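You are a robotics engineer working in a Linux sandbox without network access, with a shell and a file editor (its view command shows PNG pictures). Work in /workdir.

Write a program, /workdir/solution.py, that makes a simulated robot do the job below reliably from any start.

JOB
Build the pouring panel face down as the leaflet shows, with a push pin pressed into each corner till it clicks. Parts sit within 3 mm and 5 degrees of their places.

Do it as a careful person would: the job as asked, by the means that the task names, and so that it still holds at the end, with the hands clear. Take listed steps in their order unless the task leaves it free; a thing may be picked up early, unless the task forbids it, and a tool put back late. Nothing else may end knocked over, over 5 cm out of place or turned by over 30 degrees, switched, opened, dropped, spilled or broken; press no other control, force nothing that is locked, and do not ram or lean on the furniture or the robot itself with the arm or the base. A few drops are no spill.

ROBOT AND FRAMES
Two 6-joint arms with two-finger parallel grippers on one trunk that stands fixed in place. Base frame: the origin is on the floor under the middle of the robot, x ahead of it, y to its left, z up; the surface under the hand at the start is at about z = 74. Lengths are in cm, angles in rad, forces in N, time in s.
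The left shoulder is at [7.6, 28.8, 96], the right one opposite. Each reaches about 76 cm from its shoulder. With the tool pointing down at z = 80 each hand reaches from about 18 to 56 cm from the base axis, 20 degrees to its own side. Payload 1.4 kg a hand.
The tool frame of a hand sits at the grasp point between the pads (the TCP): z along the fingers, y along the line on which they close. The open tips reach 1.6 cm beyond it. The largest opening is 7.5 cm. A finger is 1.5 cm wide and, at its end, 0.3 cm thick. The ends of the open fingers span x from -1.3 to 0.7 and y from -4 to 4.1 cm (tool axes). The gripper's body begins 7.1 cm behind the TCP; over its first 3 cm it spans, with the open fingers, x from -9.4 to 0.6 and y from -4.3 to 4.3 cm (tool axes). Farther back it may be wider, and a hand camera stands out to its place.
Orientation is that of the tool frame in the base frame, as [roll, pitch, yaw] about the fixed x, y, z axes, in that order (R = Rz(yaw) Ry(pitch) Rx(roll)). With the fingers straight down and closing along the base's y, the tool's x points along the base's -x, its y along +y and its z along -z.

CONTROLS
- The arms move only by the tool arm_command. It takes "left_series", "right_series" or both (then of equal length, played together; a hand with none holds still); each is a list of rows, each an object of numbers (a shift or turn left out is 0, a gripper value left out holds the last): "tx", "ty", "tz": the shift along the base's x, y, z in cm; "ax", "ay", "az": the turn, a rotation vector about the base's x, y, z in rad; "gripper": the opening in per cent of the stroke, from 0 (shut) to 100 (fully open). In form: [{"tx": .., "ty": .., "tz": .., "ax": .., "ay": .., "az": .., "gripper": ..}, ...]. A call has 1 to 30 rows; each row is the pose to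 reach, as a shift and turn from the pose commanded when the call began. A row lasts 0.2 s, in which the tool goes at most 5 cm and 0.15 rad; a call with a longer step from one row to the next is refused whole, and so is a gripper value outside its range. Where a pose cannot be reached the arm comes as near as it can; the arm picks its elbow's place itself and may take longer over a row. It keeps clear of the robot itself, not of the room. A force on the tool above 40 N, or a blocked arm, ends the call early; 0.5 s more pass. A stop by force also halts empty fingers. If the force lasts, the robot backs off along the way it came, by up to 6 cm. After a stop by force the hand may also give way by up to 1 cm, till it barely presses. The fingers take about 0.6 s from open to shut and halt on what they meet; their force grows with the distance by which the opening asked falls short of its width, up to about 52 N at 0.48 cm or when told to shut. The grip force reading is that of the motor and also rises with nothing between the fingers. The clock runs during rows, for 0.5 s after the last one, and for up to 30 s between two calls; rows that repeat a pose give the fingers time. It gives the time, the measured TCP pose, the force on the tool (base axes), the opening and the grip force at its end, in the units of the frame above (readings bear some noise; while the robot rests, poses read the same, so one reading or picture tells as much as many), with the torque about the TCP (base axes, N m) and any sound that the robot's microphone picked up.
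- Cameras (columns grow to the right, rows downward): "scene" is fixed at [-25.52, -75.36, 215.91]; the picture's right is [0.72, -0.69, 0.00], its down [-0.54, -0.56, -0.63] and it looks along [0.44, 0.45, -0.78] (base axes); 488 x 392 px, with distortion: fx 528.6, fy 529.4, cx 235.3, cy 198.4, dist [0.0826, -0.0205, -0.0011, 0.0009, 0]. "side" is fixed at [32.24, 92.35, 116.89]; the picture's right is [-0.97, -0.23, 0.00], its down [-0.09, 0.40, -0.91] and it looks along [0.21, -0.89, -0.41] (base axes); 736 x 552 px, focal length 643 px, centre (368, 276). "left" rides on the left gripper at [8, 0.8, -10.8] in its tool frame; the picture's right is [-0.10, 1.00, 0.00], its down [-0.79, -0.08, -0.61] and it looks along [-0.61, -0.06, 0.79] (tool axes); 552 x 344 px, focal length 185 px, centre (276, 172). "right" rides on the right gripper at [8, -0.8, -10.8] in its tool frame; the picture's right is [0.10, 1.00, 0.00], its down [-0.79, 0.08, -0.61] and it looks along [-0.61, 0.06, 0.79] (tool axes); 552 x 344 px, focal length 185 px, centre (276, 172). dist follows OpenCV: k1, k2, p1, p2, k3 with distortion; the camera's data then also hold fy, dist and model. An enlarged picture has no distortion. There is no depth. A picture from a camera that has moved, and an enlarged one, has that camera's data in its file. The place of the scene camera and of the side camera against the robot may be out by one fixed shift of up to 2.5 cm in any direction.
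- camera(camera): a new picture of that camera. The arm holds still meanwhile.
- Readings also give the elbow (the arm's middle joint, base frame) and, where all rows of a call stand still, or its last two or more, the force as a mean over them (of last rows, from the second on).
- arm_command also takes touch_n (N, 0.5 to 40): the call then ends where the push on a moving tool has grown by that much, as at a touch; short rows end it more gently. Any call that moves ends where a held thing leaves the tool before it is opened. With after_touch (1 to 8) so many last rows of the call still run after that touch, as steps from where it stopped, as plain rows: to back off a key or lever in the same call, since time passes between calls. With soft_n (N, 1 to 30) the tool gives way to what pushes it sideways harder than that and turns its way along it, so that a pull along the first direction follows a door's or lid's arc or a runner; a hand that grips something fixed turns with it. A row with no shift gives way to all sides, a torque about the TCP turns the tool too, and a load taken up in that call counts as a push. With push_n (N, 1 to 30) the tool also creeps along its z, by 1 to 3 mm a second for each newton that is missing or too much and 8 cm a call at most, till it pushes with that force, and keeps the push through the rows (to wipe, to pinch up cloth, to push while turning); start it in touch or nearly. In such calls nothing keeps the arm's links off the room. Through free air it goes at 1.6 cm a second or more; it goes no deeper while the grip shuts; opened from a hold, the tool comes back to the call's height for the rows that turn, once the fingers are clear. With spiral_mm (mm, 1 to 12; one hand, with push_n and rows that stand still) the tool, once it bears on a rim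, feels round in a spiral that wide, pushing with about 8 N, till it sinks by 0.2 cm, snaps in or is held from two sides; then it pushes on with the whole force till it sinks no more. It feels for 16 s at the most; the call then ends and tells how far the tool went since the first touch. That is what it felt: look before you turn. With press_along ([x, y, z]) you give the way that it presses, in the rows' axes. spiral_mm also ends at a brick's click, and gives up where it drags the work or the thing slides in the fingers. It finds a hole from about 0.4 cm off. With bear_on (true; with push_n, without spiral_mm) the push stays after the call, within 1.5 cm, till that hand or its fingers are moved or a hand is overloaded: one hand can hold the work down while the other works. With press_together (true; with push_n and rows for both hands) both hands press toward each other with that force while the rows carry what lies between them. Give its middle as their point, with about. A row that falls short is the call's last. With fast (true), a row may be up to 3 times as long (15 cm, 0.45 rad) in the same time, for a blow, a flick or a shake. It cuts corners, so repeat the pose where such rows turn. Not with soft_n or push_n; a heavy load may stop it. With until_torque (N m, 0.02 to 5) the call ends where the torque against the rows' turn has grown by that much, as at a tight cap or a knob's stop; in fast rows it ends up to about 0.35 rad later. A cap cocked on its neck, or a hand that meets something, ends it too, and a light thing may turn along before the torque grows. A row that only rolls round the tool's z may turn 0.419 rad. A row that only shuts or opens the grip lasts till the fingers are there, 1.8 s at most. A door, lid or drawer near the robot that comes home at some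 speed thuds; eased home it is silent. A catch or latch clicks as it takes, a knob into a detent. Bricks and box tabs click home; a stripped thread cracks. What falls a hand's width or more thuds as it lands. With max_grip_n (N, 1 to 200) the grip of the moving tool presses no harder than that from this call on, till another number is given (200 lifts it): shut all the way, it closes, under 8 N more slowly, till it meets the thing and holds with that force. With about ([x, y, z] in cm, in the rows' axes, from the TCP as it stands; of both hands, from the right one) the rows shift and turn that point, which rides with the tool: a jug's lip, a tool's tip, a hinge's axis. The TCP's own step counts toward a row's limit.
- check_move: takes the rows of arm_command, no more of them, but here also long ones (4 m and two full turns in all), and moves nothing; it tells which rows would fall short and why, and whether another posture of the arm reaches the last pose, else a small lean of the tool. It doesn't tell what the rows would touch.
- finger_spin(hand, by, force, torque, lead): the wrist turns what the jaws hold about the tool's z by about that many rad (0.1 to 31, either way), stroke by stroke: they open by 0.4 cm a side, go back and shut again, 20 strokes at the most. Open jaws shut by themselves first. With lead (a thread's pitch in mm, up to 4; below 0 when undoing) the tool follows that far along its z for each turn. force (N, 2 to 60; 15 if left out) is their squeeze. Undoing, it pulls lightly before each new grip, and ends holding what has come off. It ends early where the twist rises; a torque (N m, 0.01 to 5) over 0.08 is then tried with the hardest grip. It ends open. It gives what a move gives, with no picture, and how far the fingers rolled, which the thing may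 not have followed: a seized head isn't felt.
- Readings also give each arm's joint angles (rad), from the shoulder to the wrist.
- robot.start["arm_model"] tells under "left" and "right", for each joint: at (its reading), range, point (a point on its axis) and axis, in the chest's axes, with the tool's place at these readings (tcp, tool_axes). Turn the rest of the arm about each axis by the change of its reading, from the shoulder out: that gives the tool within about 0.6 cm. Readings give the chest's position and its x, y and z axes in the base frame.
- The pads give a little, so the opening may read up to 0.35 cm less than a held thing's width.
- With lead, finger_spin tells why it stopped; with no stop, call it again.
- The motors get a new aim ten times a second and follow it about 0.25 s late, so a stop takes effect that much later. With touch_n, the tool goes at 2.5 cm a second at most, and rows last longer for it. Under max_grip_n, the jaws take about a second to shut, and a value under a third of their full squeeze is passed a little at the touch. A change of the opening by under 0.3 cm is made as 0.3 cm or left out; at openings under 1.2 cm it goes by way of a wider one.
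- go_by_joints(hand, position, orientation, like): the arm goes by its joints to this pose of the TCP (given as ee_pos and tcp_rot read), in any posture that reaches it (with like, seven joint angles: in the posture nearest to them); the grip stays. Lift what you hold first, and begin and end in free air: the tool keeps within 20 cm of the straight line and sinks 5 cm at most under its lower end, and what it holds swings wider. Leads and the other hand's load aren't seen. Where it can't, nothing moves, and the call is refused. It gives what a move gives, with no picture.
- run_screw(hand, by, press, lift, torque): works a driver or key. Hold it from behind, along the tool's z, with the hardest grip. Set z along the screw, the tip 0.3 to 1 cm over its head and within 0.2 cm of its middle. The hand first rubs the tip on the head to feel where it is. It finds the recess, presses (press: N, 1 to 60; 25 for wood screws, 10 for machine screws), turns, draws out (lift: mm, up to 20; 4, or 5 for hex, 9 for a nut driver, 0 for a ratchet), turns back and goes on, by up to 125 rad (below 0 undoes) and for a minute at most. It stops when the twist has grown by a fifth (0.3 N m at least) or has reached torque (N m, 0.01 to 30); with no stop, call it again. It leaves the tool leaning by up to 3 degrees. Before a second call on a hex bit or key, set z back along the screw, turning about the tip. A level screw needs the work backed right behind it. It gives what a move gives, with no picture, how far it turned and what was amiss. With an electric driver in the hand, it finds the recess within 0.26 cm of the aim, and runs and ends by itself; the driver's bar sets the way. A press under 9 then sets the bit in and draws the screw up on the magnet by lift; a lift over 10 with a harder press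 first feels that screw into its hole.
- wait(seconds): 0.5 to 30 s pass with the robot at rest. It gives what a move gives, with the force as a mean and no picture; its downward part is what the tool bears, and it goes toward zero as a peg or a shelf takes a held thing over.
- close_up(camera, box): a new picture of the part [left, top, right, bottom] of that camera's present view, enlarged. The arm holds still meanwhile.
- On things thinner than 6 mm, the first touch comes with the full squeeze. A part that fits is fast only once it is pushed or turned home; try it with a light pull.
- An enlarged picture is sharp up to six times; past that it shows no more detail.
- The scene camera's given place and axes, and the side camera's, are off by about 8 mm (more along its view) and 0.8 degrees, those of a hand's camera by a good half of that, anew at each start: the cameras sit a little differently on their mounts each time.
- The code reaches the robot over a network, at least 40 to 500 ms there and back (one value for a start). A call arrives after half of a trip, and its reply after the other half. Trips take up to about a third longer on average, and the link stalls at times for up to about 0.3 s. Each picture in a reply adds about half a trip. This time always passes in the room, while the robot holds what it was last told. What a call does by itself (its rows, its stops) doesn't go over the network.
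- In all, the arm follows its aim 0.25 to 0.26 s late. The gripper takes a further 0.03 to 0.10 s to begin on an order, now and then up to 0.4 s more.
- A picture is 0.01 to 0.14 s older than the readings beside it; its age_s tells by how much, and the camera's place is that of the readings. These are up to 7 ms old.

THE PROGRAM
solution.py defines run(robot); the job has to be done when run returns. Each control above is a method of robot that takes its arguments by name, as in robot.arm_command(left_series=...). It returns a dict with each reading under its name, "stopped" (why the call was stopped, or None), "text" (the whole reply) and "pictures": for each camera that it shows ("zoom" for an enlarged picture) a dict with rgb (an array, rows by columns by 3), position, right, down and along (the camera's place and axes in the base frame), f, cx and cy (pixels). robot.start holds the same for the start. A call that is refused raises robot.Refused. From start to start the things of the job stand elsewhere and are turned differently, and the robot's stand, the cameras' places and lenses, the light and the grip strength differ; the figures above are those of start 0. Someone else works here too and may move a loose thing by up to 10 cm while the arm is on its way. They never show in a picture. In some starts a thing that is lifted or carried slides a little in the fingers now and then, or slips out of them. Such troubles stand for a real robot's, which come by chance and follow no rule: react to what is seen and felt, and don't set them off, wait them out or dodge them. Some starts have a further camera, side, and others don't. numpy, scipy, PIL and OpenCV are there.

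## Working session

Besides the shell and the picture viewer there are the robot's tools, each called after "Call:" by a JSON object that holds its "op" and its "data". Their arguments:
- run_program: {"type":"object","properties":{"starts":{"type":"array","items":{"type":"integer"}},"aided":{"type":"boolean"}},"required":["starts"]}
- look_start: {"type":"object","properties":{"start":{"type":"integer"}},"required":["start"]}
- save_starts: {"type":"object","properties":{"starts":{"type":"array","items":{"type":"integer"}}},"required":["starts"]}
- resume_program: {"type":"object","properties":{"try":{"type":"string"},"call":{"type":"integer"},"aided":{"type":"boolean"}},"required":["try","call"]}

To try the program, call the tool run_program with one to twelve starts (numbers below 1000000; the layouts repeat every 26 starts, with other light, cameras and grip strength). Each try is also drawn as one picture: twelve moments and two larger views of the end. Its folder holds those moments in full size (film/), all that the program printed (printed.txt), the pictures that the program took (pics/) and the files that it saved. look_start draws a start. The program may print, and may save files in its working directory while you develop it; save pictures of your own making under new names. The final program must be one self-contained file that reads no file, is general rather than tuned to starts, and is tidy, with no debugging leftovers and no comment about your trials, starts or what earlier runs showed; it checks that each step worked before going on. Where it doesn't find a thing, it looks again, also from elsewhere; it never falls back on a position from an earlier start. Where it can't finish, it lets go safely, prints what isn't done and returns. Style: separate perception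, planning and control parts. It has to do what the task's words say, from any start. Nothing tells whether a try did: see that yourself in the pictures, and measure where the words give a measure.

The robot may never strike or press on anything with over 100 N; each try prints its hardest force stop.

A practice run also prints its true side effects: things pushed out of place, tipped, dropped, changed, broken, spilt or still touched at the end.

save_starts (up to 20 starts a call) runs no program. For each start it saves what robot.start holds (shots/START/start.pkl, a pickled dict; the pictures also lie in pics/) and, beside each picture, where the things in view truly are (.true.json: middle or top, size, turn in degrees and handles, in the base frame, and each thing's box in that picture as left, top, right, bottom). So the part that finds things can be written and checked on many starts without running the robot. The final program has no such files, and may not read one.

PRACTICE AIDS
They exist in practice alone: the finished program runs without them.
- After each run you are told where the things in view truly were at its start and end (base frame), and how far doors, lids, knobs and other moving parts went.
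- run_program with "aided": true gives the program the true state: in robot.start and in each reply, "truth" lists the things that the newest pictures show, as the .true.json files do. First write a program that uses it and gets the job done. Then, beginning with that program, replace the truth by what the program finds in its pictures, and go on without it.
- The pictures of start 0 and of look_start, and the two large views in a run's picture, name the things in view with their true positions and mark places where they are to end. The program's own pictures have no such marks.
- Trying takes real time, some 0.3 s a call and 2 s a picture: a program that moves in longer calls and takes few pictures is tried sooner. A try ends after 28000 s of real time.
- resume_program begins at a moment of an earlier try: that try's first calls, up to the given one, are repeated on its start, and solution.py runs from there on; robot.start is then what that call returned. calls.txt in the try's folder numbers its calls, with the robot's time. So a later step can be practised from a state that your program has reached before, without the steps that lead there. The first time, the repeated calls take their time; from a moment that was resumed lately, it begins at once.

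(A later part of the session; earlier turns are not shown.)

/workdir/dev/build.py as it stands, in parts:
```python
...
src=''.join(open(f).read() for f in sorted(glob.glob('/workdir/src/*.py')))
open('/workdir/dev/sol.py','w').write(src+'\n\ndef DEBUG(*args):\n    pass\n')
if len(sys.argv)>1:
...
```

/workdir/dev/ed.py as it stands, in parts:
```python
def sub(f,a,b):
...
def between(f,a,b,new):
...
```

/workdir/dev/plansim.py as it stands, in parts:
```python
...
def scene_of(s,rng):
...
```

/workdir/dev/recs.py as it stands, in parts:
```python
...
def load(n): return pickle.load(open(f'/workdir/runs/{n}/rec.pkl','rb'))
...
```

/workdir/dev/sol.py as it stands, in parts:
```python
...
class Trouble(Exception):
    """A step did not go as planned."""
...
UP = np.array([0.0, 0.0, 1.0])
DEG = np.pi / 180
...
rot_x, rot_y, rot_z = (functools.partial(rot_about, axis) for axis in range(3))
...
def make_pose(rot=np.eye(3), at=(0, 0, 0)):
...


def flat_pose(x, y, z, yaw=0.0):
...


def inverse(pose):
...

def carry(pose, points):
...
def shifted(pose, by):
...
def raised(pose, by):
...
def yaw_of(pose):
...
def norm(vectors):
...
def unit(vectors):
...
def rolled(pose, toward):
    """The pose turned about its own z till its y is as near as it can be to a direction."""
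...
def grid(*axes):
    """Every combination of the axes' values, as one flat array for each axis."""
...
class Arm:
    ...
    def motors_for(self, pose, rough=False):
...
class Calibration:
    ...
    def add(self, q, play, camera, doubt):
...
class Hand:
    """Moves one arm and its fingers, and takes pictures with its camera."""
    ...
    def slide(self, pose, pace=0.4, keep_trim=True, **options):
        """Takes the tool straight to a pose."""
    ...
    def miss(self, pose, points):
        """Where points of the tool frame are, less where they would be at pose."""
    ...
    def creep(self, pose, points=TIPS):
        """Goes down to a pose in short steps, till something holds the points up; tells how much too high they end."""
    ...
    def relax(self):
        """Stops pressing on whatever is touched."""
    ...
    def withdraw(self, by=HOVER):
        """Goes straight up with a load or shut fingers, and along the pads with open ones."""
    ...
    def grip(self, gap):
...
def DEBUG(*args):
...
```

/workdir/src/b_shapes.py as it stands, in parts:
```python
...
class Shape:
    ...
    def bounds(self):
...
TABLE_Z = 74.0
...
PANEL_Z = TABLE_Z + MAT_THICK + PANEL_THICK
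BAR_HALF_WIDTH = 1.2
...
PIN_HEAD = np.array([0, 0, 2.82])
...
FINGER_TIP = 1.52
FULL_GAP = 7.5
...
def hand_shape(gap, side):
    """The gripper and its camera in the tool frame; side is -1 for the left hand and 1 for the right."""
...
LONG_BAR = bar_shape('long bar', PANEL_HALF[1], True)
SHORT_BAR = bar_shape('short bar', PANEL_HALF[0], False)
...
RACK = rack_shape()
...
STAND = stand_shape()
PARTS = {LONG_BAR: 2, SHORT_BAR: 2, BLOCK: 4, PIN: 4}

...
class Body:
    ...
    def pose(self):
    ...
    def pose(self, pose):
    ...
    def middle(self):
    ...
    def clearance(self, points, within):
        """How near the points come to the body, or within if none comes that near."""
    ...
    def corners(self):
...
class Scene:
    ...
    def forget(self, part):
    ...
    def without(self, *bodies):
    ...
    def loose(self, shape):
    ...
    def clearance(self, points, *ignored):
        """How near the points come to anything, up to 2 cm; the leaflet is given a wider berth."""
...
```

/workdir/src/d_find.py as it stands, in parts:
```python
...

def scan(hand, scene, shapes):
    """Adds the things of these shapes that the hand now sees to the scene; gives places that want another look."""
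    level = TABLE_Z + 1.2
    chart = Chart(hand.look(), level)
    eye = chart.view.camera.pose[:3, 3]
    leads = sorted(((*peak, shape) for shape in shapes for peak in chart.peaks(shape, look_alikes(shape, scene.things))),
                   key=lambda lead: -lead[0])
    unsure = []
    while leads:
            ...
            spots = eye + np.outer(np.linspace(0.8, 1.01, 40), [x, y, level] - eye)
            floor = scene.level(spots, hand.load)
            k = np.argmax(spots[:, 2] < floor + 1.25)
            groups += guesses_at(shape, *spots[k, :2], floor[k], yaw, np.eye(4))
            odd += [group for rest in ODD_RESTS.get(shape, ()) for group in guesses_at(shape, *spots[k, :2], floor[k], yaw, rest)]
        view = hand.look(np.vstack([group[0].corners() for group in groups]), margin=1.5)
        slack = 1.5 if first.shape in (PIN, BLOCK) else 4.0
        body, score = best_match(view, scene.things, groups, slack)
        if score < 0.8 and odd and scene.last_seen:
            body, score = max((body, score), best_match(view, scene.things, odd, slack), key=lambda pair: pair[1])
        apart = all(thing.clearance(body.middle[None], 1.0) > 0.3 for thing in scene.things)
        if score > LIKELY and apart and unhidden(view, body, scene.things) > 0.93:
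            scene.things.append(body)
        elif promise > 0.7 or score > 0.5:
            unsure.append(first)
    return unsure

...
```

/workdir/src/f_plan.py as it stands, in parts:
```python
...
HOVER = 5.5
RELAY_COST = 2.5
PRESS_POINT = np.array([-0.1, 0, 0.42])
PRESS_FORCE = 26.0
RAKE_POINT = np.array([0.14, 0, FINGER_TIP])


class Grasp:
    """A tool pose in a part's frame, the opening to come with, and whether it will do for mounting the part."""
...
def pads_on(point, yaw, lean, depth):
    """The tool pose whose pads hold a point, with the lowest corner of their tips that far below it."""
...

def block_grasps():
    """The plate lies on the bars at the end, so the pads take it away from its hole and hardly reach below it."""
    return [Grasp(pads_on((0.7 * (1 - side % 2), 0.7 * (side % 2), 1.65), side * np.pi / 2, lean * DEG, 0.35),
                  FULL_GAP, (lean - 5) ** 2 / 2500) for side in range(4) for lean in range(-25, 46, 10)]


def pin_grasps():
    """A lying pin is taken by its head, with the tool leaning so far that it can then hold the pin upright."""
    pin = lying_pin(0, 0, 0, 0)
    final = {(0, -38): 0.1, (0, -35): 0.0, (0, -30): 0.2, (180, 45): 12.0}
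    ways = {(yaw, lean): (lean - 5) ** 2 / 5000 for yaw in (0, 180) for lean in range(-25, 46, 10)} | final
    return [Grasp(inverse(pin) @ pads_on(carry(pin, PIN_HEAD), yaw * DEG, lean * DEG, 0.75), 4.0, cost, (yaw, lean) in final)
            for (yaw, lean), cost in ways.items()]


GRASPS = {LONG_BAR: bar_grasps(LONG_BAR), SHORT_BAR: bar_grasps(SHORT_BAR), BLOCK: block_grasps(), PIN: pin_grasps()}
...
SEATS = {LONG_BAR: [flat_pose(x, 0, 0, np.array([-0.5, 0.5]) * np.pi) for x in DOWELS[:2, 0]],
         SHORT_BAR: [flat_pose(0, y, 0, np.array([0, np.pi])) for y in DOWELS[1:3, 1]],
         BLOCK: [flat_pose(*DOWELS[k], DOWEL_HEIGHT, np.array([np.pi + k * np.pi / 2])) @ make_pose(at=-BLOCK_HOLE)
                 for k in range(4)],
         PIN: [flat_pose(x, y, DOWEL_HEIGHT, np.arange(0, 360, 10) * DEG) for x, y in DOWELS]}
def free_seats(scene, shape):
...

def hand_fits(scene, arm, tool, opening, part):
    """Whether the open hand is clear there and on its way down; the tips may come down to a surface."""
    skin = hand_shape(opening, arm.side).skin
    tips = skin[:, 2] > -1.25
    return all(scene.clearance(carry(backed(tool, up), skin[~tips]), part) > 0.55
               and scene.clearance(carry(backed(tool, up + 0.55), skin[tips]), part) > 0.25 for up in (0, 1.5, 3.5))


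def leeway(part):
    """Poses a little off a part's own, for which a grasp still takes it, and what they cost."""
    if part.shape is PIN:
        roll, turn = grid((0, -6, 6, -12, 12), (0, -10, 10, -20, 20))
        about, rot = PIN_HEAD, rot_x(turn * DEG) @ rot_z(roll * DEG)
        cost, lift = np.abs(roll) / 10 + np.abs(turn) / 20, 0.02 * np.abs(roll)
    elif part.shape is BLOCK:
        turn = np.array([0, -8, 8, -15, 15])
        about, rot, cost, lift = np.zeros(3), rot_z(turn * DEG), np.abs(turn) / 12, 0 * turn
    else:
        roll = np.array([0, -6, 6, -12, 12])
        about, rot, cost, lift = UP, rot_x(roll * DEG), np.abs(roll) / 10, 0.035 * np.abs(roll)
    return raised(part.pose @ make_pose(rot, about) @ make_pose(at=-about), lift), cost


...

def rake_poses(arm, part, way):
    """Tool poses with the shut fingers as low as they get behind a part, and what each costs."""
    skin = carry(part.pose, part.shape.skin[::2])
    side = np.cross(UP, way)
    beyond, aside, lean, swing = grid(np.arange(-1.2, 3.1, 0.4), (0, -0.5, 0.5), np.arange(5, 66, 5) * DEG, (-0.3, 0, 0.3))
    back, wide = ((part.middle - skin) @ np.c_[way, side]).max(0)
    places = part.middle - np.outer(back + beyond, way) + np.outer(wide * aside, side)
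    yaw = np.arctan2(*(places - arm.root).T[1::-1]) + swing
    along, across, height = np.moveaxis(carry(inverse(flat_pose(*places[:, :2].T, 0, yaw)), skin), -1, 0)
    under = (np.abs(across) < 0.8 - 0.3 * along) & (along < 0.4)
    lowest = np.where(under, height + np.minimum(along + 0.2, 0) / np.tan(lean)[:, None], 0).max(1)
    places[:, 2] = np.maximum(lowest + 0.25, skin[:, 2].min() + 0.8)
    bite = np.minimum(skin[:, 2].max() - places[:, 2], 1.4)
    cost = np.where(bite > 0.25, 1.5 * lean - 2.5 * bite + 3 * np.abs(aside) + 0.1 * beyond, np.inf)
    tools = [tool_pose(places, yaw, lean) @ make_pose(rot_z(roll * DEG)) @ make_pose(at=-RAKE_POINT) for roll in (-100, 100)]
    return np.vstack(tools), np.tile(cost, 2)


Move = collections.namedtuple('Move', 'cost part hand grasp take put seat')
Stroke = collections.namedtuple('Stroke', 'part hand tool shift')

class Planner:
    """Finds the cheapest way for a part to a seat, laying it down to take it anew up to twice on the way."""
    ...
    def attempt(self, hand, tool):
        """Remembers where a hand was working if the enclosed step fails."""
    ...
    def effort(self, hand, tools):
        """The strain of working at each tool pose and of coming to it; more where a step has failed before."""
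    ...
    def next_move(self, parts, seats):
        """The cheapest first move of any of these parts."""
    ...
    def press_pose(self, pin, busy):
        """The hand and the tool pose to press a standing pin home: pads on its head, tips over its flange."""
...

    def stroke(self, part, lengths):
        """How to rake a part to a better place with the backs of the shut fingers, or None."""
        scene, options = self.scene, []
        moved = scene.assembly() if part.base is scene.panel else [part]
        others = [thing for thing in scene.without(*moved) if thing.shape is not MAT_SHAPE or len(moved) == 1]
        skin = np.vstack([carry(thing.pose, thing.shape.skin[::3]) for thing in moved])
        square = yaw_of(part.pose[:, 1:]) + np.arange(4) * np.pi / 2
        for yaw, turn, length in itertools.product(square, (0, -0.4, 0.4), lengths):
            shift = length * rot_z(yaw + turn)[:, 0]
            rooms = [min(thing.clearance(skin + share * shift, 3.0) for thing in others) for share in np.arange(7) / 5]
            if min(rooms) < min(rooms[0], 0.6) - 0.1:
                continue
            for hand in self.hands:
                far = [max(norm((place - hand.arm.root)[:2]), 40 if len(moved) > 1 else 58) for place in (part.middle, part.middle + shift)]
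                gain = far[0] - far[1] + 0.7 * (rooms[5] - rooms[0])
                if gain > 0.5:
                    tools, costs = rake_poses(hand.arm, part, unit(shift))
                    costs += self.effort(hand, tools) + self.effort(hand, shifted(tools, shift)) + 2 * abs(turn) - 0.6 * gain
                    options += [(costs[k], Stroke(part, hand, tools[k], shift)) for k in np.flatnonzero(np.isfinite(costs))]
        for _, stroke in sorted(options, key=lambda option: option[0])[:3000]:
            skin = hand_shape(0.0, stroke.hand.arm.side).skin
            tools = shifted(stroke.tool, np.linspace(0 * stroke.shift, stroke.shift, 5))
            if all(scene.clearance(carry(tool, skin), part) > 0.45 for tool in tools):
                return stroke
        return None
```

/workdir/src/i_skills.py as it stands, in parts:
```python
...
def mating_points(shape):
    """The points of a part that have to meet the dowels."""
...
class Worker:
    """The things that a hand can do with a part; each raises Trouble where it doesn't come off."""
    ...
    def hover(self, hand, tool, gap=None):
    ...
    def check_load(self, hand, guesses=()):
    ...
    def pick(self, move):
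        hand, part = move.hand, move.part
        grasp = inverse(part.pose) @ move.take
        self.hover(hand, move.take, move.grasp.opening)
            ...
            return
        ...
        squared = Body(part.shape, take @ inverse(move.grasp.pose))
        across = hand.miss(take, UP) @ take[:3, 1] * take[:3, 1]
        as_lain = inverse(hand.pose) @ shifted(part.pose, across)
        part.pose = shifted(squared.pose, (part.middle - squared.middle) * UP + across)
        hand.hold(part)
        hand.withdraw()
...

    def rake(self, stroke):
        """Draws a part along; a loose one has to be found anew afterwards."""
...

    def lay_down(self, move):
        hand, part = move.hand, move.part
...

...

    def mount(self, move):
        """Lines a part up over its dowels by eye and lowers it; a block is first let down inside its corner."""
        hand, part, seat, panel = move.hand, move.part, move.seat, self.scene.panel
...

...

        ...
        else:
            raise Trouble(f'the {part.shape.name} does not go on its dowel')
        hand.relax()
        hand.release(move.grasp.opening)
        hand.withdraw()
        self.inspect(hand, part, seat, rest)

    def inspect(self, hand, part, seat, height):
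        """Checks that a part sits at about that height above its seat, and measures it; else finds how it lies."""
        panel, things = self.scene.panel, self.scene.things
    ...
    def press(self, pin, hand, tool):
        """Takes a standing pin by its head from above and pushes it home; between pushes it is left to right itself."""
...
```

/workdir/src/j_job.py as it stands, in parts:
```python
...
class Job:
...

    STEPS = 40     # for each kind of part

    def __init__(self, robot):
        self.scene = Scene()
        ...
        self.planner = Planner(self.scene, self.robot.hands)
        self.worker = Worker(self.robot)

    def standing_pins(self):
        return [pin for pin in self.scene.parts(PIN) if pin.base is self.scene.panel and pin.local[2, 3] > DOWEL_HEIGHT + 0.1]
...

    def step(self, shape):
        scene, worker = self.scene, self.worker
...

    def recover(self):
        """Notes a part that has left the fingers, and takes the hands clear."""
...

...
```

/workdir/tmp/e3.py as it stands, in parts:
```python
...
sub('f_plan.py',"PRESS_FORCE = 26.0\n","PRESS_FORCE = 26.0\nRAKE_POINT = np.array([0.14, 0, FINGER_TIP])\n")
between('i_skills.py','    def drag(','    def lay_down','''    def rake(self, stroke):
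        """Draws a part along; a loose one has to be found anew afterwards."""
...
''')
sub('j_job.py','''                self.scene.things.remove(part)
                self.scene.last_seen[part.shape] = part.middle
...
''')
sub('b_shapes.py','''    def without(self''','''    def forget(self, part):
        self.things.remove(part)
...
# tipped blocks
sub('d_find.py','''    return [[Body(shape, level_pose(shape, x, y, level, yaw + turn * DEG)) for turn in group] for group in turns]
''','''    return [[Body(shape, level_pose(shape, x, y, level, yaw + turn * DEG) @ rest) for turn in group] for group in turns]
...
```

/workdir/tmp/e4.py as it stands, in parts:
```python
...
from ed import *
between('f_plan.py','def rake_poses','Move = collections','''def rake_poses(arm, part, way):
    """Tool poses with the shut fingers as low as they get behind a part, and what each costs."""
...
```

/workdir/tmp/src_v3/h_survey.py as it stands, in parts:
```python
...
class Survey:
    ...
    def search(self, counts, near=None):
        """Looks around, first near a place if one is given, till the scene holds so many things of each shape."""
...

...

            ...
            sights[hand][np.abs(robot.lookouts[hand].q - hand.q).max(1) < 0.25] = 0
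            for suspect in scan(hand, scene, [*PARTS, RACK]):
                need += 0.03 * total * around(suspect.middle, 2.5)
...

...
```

```bash
cd /workdir; export OMP_NUM_THREADS=1 OPENBLAS_NUM_THREADS=1; cat > tmp/e5.py <<'E'
import sys; sys.path.insert(0,'/workdir/dev')
from ed import *
sub('f_plan.py',"RAKE_POINT = np.array([0.14, 0, FINGER_TIP])\n","")
between('f_plan.py','def block_grasps','def pin_grasps','''def block_grasps():
    """The plate lies on the bars at the end, so to mount it the pads take it over its foot, and only just."""
    holds = [(side, 0.7, 0.35) for side in range(4)] + [(side, -1.9, 0.6) for side in range(2)]
    return [Grasp(pads_on((along * (1 - side % 2), along * (side % 2), 1.65), side * np.pi / 2, lean * DEG, depth),
                  FULL_GAP, (lean - 5) ** 2 / 2500 + 0.5 * (along < 0), along > 0)
            for side, along, depth in holds for lean in range(-25, 46, 10)]


''')
sub('f_plan.py','lean * DEG, 0.75), 4.0, cost, (yaw, lean) in final)\n            for','lean * DEG, 0.75), 3.5, cost,\n                  (yaw, lean) in final) for')
sub('f_plan.py','''        roll, turn = grid((0, -6, 6, -12, 12), (0, -10, 10, -20, 20))
        about, rot = PIN_HEAD, rot_x(turn * DEG) @ rot_z(roll * DEG)
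        cost, lift = np.abs(roll) / 10 + np.abs(turn) / 20, 0.02 * np.abs(roll)
''','''        roll, turn = grid((0, -7, 7, -14, 14, -21, 21, -28, 28), (0, -9, 9, -18, 18))
        about, rot = PIN_HEAD, rot_x(turn * DEG) @ rot_z(roll * DEG)
        cost, lift = np.abs(roll) / 14 + np.abs(turn) / 15, 0.024 * np.abs(roll)
''')
sub('f_plan.py','''def hand_fits(scene, arm, tool, opening, part):''','''def hand_fits(scene, arm, tool, opening, *ignored):''')
sub('f_plan.py','skin[~tips]), part)','skin[~tips]), *ignored)')
sub('f_plan.py','skin[tips]), part) > 0.25 for up in (0, 1.5, 3.5))','skin[tips]), *ignored) > 0.25\n               for up in (0, 1.5, 3.5))')
between('f_plan.py','def rake_poses','Move = collections','''def rake_poses(bar, grip, part, way):
    """Poses of a bar that is held at grip, with its other end low behind a part; and what each costs."""
    end = -np.sign(grip[0, 3])
    side, slope, roll, beyond = grid((-1, 1), np.arange(0, 19, 6) * DEG, np.arange(-40, 41, 10) * DEG, (3.2, 1.5))
    rot = rot_z(np.arctan2(way[1], way[0]) + side * np.pi / 2) @ rot_y(end * slope) @ rot_x(roll)
    behind = ((part.middle - part.corners()) @ way).max() + BAR_HALF_WIDTH + 1.4
    blade = np.outer(end * (bar.shape.bounds[1][0] - beyond), (1, 0, 0)) + UP
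    poses = make_pose(rot, part.middle - behind * way) @ make_pose(at=-blade)
    lowest = carry(poses, np.vstack(bar.shape.corners))[..., 2].min(1)
    return raised(poses, TABLE_Z + 0.45 - lowest), 2 * slope + 1.5 * np.abs(roll) - 0.6 * beyond


def way_room(scene, things, shift, *ignored):
    """How near the things come to others, up to 3 cm, at six places on their way and one past its end."""
    skin = np.vstack([carry(thing.pose, thing.shape.skin[::3]) for thing in things])
    others = scene.without(*things, *ignored)
    return np.array([min(thing.clearance(skin + share * shift, 3.0) for thing in others) for share in np.arange(7) / 5])


''')
sub('f_plan.py',"'part hand tool shift')","'part start shift')")
between('f_plan.py','    def stroke(',None,'''    def takes(self, part, grasps, *ignored):
        """The clear ways to take a part with these grasps, the cheapest first."""
        starts, start_cost = leeway(part)
        options = []
        for hand, grasp in itertools.product(self.hands, grasps):
            tools = starts @ grasp.pose
            costs = self.effort(hand, tools) + start_cost + grasp.cost / 2
            options += [Move(costs[k], part, hand, grasp, tools[k], part.pose, None) for k in np.flatnonzero(costs < EASY)]
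        return (move for move in sorted(options, key=lambda move: move.cost)
                if hand_fits(self.scene, move.hand.arm, move.take, move.grasp.opening, part, *ignored))

    def stranded(self):
        """The loose parts that no hand could take, even with the others out of the way."""
        lying = [part for shape in PARTS for part in self.scene.loose(shape)]
        return [part for part in lying if part.base is None and not any(self.takes(part, GRASPS[part.shape], *lying))]

    def stroke(self, hand, bar, grip, part):
        """How a bar that is held at grip can rake a part to a better place, or None."""
        scene, options = self.scene, []
        for yaw, length in itertools.product(np.arange(0, 360, 12) * DEG, (3, 6, 9, 12)):
            shift = length * rot_z(yaw)[:, 0]
            far = [max(min(norm((place - other.arm.root)[:2]) for other in self.hands), 61)
                   for place in (part.middle, part.middle + shift)]
            room = way_room(scene, [part], shift, bar)
            gain = far[0] - far[1] + 0.8 * (room[5] - room[0])
            if gain > 1 and room.min() > min(room[0], 0.8) - 0.1:
                poses, costs = rake_poses(bar, grip, part, unit(shift))
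                costs += self.effort(hand, poses @ grip) + self.effort(hand, shifted(poses, shift) @ grip) + 0.1 * length - gain
                options += [(costs[k], Stroke(part, poses[k], shift)) for k in np.flatnonzero(np.isfinite(costs))]
        fingers = carry(grip, hand_shape(2 * BAR_HALF_WIDTH, hand.arm.side).skin[::2])
        points = np.vstack([bar.shape.skin, fingers - 0.3 * UP])
        for _, stroke in sorted(options, key=lambda option: option[0])[:1500]:
            poses = shifted(stroke.start, np.linspace(stroke.shift, 0 * stroke.shift, 7))
            if all(scene.clearance(carry(pose, points), bar, part) > 0.44 for pose in poses):
                return stroke
        return None

    def take_rake(self, bars, parts):
        """The move that takes one of these bars so that it can rake one of those parts, or None."""
        tried = set()
        for bar in bars:
            for move in self.takes(bar, [grasp for grasp in GRASPS[bar.shape] if abs(grasp.pose[0, 3]) > 4]):
                if (move.hand, move.grasp) not in tried:
                    tried.add((move.hand, move.grasp))
                    if any(self.stroke(move.hand, bar, move.grasp.pose, part) for part in parts if part is not bar):
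                        return move
        return None

    def panel_pull(self):
        """The shift that the panel needs for its far long bar to be put on with ease, as far as there is room."""
        scene = self.scene
        grasps = np.array([grasp.pose for grasp in GRASPS[LONG_BAR] if grasp.final])
        tools = np.vstack([scene.panel.pose @ seat @ grasps for seat in SEATS[LONG_BAR][0]])
        for length in (0, 1.5, 3, 4.5):
            shift = np.array([-length, 0, 0])
            if min(self.effort(hand, shifted(tools, shift)).min() for hand in self.hands) < 0.5:
                break
        return shift
''')
sub('f_plan.py',"RELAY_COST = 2.5\n","RELAY_COST = 2.5\nEASY = 3.5      # the most that taking a part should cost\n")
between('i_skills.py','    def rake(','    def lay_down','''    def rake(self, hand, stroke):
        """Draws a part along with the free end of the bar in the hand; the part has to be found anew afterwards."""
        bar = hand.load
        self.hover(hand, raised(stroke.start, 1.0) @ inverse(bar.local))
        self.check_load(hand)
        tool = stroke.start @ inverse(bar.local)
        ends = carry(bar.local, mating_points(bar.shape))
        end = ends[[norm(ends).argmax()]]
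        hand.slide(raised(tool, 2.5))
        hand.creep(tool, end)
        DEBUG('stage', hand, stroke, 'touch')
        hand.creep(shifted(tool, stroke.shift), end)
        DEBUG('stage', hand, stroke, 'drawn')
        hand.slide(shifted(tool, stroke.shift - unit(stroke.shift) + 0.5 * UP))
        hand.withdraw()
        stroke.part.pose = shifted(stroke.part.pose, stroke.shift)
        self.scene.forget(stroke.part)

''')
sub('i_skills.py','''        across = hand.miss(take, UP) @ take[:3, 1] * take[:3, 1]
        as_lain = inverse(hand.pose) @ shifted(part.pose, across)
        part.pose = shifted(squared.pose, (part.middle - squared.middle) * UP + across)
''','''        below = (part.middle - squared.middle) * UP
        across = (hand.miss(take, UP) - below) @ take[:3, 1] * take[:3, 1]
        as_lain = inverse(hand.pose) @ shifted(rolled(part.pose, squared.pose[:3, 1]), across)
        part.pose = shifted(squared.pose, below + across)
''')
sub('i_skills.py','''    def mount(self, move):
        """Lines a part up over its dowels by eye and lowers it; a block is first let down inside its corner."""''','''    def mount(self, move, pull):
        """Lines a part up over its dowels by eye, lowers it, and with it draws the panel along by pull.

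        A block is first let down inside its corner.
        """''')
sub('i_skills.py','''            raise Trouble(f'the {part.shape.name} does not go on its dowel')
        hand.relax()
''','''            raise Trouble(f'the {part.shape.name} does not go on its dowel')
        hand.relax()
        if pull.any():
            before = hand.pose
            hand.creep(shifted(hand.pose, pull))
            hand.relax()
            panel.pose = shifted(panel.pose, hand.miss(before, UP) * (1, 1, 0))
''')
between('j_job.py','    def step(','    def recover','''    def fetch(self, shape):
        """While there is a bar to rake with, takes a step toward bringing in parts that lie out of reach."""
        scene, planner = self.scene, self.planner
        parts = planner.stranded() if shape in BARS and self.strokes < self.STROKES else []
        hand = self.holder()
        if parts and not hand:
            move = planner.take_rake(scene.loose(shape), parts)
            if move:
                DEBUG('log', f'pick rake {move.hand.name} for {[p.middle.round() for p in parts]}')
                with planner.attempt(move.hand, move.take):
                    self.worker.pick(move)
            return bool(move)
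        for part in parts:
            stroke = planner.stroke(hand, hand.load, inverse(hand.load.local), part)
            if stroke:
                DEBUG('log', f'fetch {part.shape.name} {part.middle.round(1)} by {stroke.shift.round(1)} bar z {stroke.start[:3, 2].round(2)}')
                self.strokes += 1
                self.worker.rake(hand, stroke)
                return True
        return False

    def holder(self):
        return next((hand for hand in self.robot.hands if hand.load), None)

    def step(self, shape):
        scene, planner, worker, holder = self.scene, self.planner, self.worker, self.holder()
        panel = scene.panel
        panel.pose = flat_pose(*panel.pose[:2, 3], PANEL_Z, yaw_of(panel.pose))
        for kind in PARTS:
            if len(scene.parts(kind)) < PARTS[kind] and (kind in scene.last_seen or (kind is shape and not scene.loose(kind))):
                self.survey.search({kind: PARTS[kind]}, scene.last_seen.pop(kind, None))
        if self.standing_pins() and not holder:
            DEBUG('log', 'press')
            pin = self.standing_pins()[0]
            hand, tool = planner.press_pose(pin, self.robot.out[-1])
            with planner.attempt(hand, tool):
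                return worker.press(pin, hand, tool)
        if self.fetch(shape):
            return
        seats = free_seats(scene, shape)
        pull = planner.panel_pull() if shape is LONG_BAR and len(seats) == 2 else np.zeros(3)
        move = planner.next_move([holder.load] if holder else scene.loose(shape), seats[1:] if pull.any() else seats)
        if move is None:
            raise Trouble(f'there is no way for a {shape.name}')
        DEBUG('log', f'{"pick" if not holder else "lay" if move.seat is None else "mount"} {shape.name} {move.hand.name} cost {move.cost:.1f} from {move.part.middle.round()} to {move.put[:3, 3].round()} relay {move.seat is None} q {move.hand.arm.motors_for(move.put @ move.grasp.pose).round(2)} pull {pull[0]}')
        with planner.attempt(move.hand, move.put @ move.grasp.pose if holder else move.take):
            if not holder:
                worker.pick(move)
            elif move.seat is None:
                worker.lay_down(move)
            else:
                worker.mount(move, pull)

''')
sub('j_job.py','''    STEPS = 40     # for each kind of part
''','''    STEPS = 40     # for each kind of part
    STROKES = 12
''')
sub('j_job.py','''        self.worker = Worker(self.robot)
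''','''        self.worker = Worker(self.robot)
        self.strokes = 0
''')
sub('b_shapes.py',"PARTS = {LONG","BARS = (LONG_BAR, SHORT_BAR)\nPARTS = {LONG")
sub('d_find.py','def scan(hand, scene, shapes):','def scan(hand, scene, shapes, disturbed):')
sub('d_find.py','and odd and scene.last_seen:','and odd and disturbed:')
sub('h_survey.py','scan(hand, scene, [*PARTS, RACK])','scan(hand, scene, [*PARTS, RACK], near is not None)')
E
python3 tmp/e5.py; python3 dev/build.py exp_job; cat > dev/plansim2.py <<'E'
from plansim import *
for s in map(int,sys.argv[1:]):
    sc=scene_of(s,np.random.default_rng(s)); H=[Hand(F,n) for n in('right','left')]; P=Planner(sc,H); t0=time.time()
    far=lambda p:min(norm((p.middle-h.arm.root)[:2]) for h in H)
    S=P.stranded(); out=f'{s} pull {P.panel_pull()[0]} t{time.time()-t0:.0f} '+str([(p.shape.name[:4],round(far(p))) for p in S])
    for shape in BARS:
      for rep in range(2):
        S=P.stranded(); m=S and P.take_rake(sc.loose(shape),S)
        if not m: break
        out+=f' | {shape.name[:1]}{m.hand.name[0]} t{time.time()-t0:.0f}'
        for it in range(5):
            st=next((st for p in P.stranded() if p is not m.part for st in [P.stroke(m.hand,m.part,m.grasp.pose,p)] if st),None)
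            if not st: break
            st.part.pose=shifted(st.part.pose,st.shift); out+=f' {st.part.shape.name[:1]}{st.shift[:2].round().astype(int)}>{far(st.part):.0f}'
    print(out,'LEFT',[(p.shape.name[:4],round(far(p))) for p in P.stranded()],round(time.time()-t0),flush=True)
E
cd dev; (python3 plansim2.py $(seq 0 2 25) > ../tmp/a.txt &  python3 plansim2.py $(seq 1 2 25) > ../tmp/b.txt; wait); sort -n ../tmp/a.txt ../tmp/b.txt
```

```text
0 pull 0 t1 [('push', 75)] | lr t11 p[-10   7]>66 LEFT [] 13
1 pull 0 t0 [] LEFT [] 2
2 pull 0 t0 [] LEFT [] 2
3 pull 0 t0 [] LEFT [] 2
4 pull 0 t0 [] LEFT [] 2
5 pull 0 t0 [] LEFT [] 2
6 pull 0 t1 [] LEFT [] 3
7 pull 0 t1 [] LEFT [] 2
8 pull 0 t1 [] LEFT [] 2
9 pull 0 t0 [('push', 72)] | lr t14 p[-8  4]>64 LEFT [] 16
10 pull 0 t1 [('shor', 66)] | ll t5 s[-2 -6]>64 LEFT [] 7
11 pull 0 t0 [] LEFT [] 1
12 pull 0 t0 [('push', 73)] | ll t3 p[-2 -2]>70 p[-3 -9]>67 LEFT [] 6
13 pull 0 t0 [('long', 64), ('push', 72)] | ll t1 l[-3  0]>61 | sr t20 p[-5  2]>67 LEFT [('long', 61)] 25
14 pull 0 t0 [('corn', 73)] LEFT [('corn', 73)] 13
15 pull 0 t0 [] LEFT [] 1
16 pull 0 t0 [] LEFT [] 1
17 pull -3 t0 [('corn', 71), ('push', 73)] | sr t18 c[-1  3]>69 | sr t21 p[-2 -2]>71 p[-2 -2]>69 LEFT [] 23
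18 pull 0 t0 [] LEFT [] 2
19 pull -3 t0 [('corn', 72), ('push', 73)] | ll t3 c[-3  9]>67 | ll t6 p[-2 -2]>70 LEFT [] 8
20 pull -3 t0 [('corn', 71)] | sr t11 c[-2  2]>69 LEFT [] 13
21 pull 0 t0 [] LEFT [] 2
22 pull -3 t1 [('corn', 69)] LEFT [('corn', 69)] 14
23 pull 0 t0 [] LEFT [] 2
24 pull 0 t0 [] LEFT [] 2
25 pull 0 t0 [] LEFT [] 2
```

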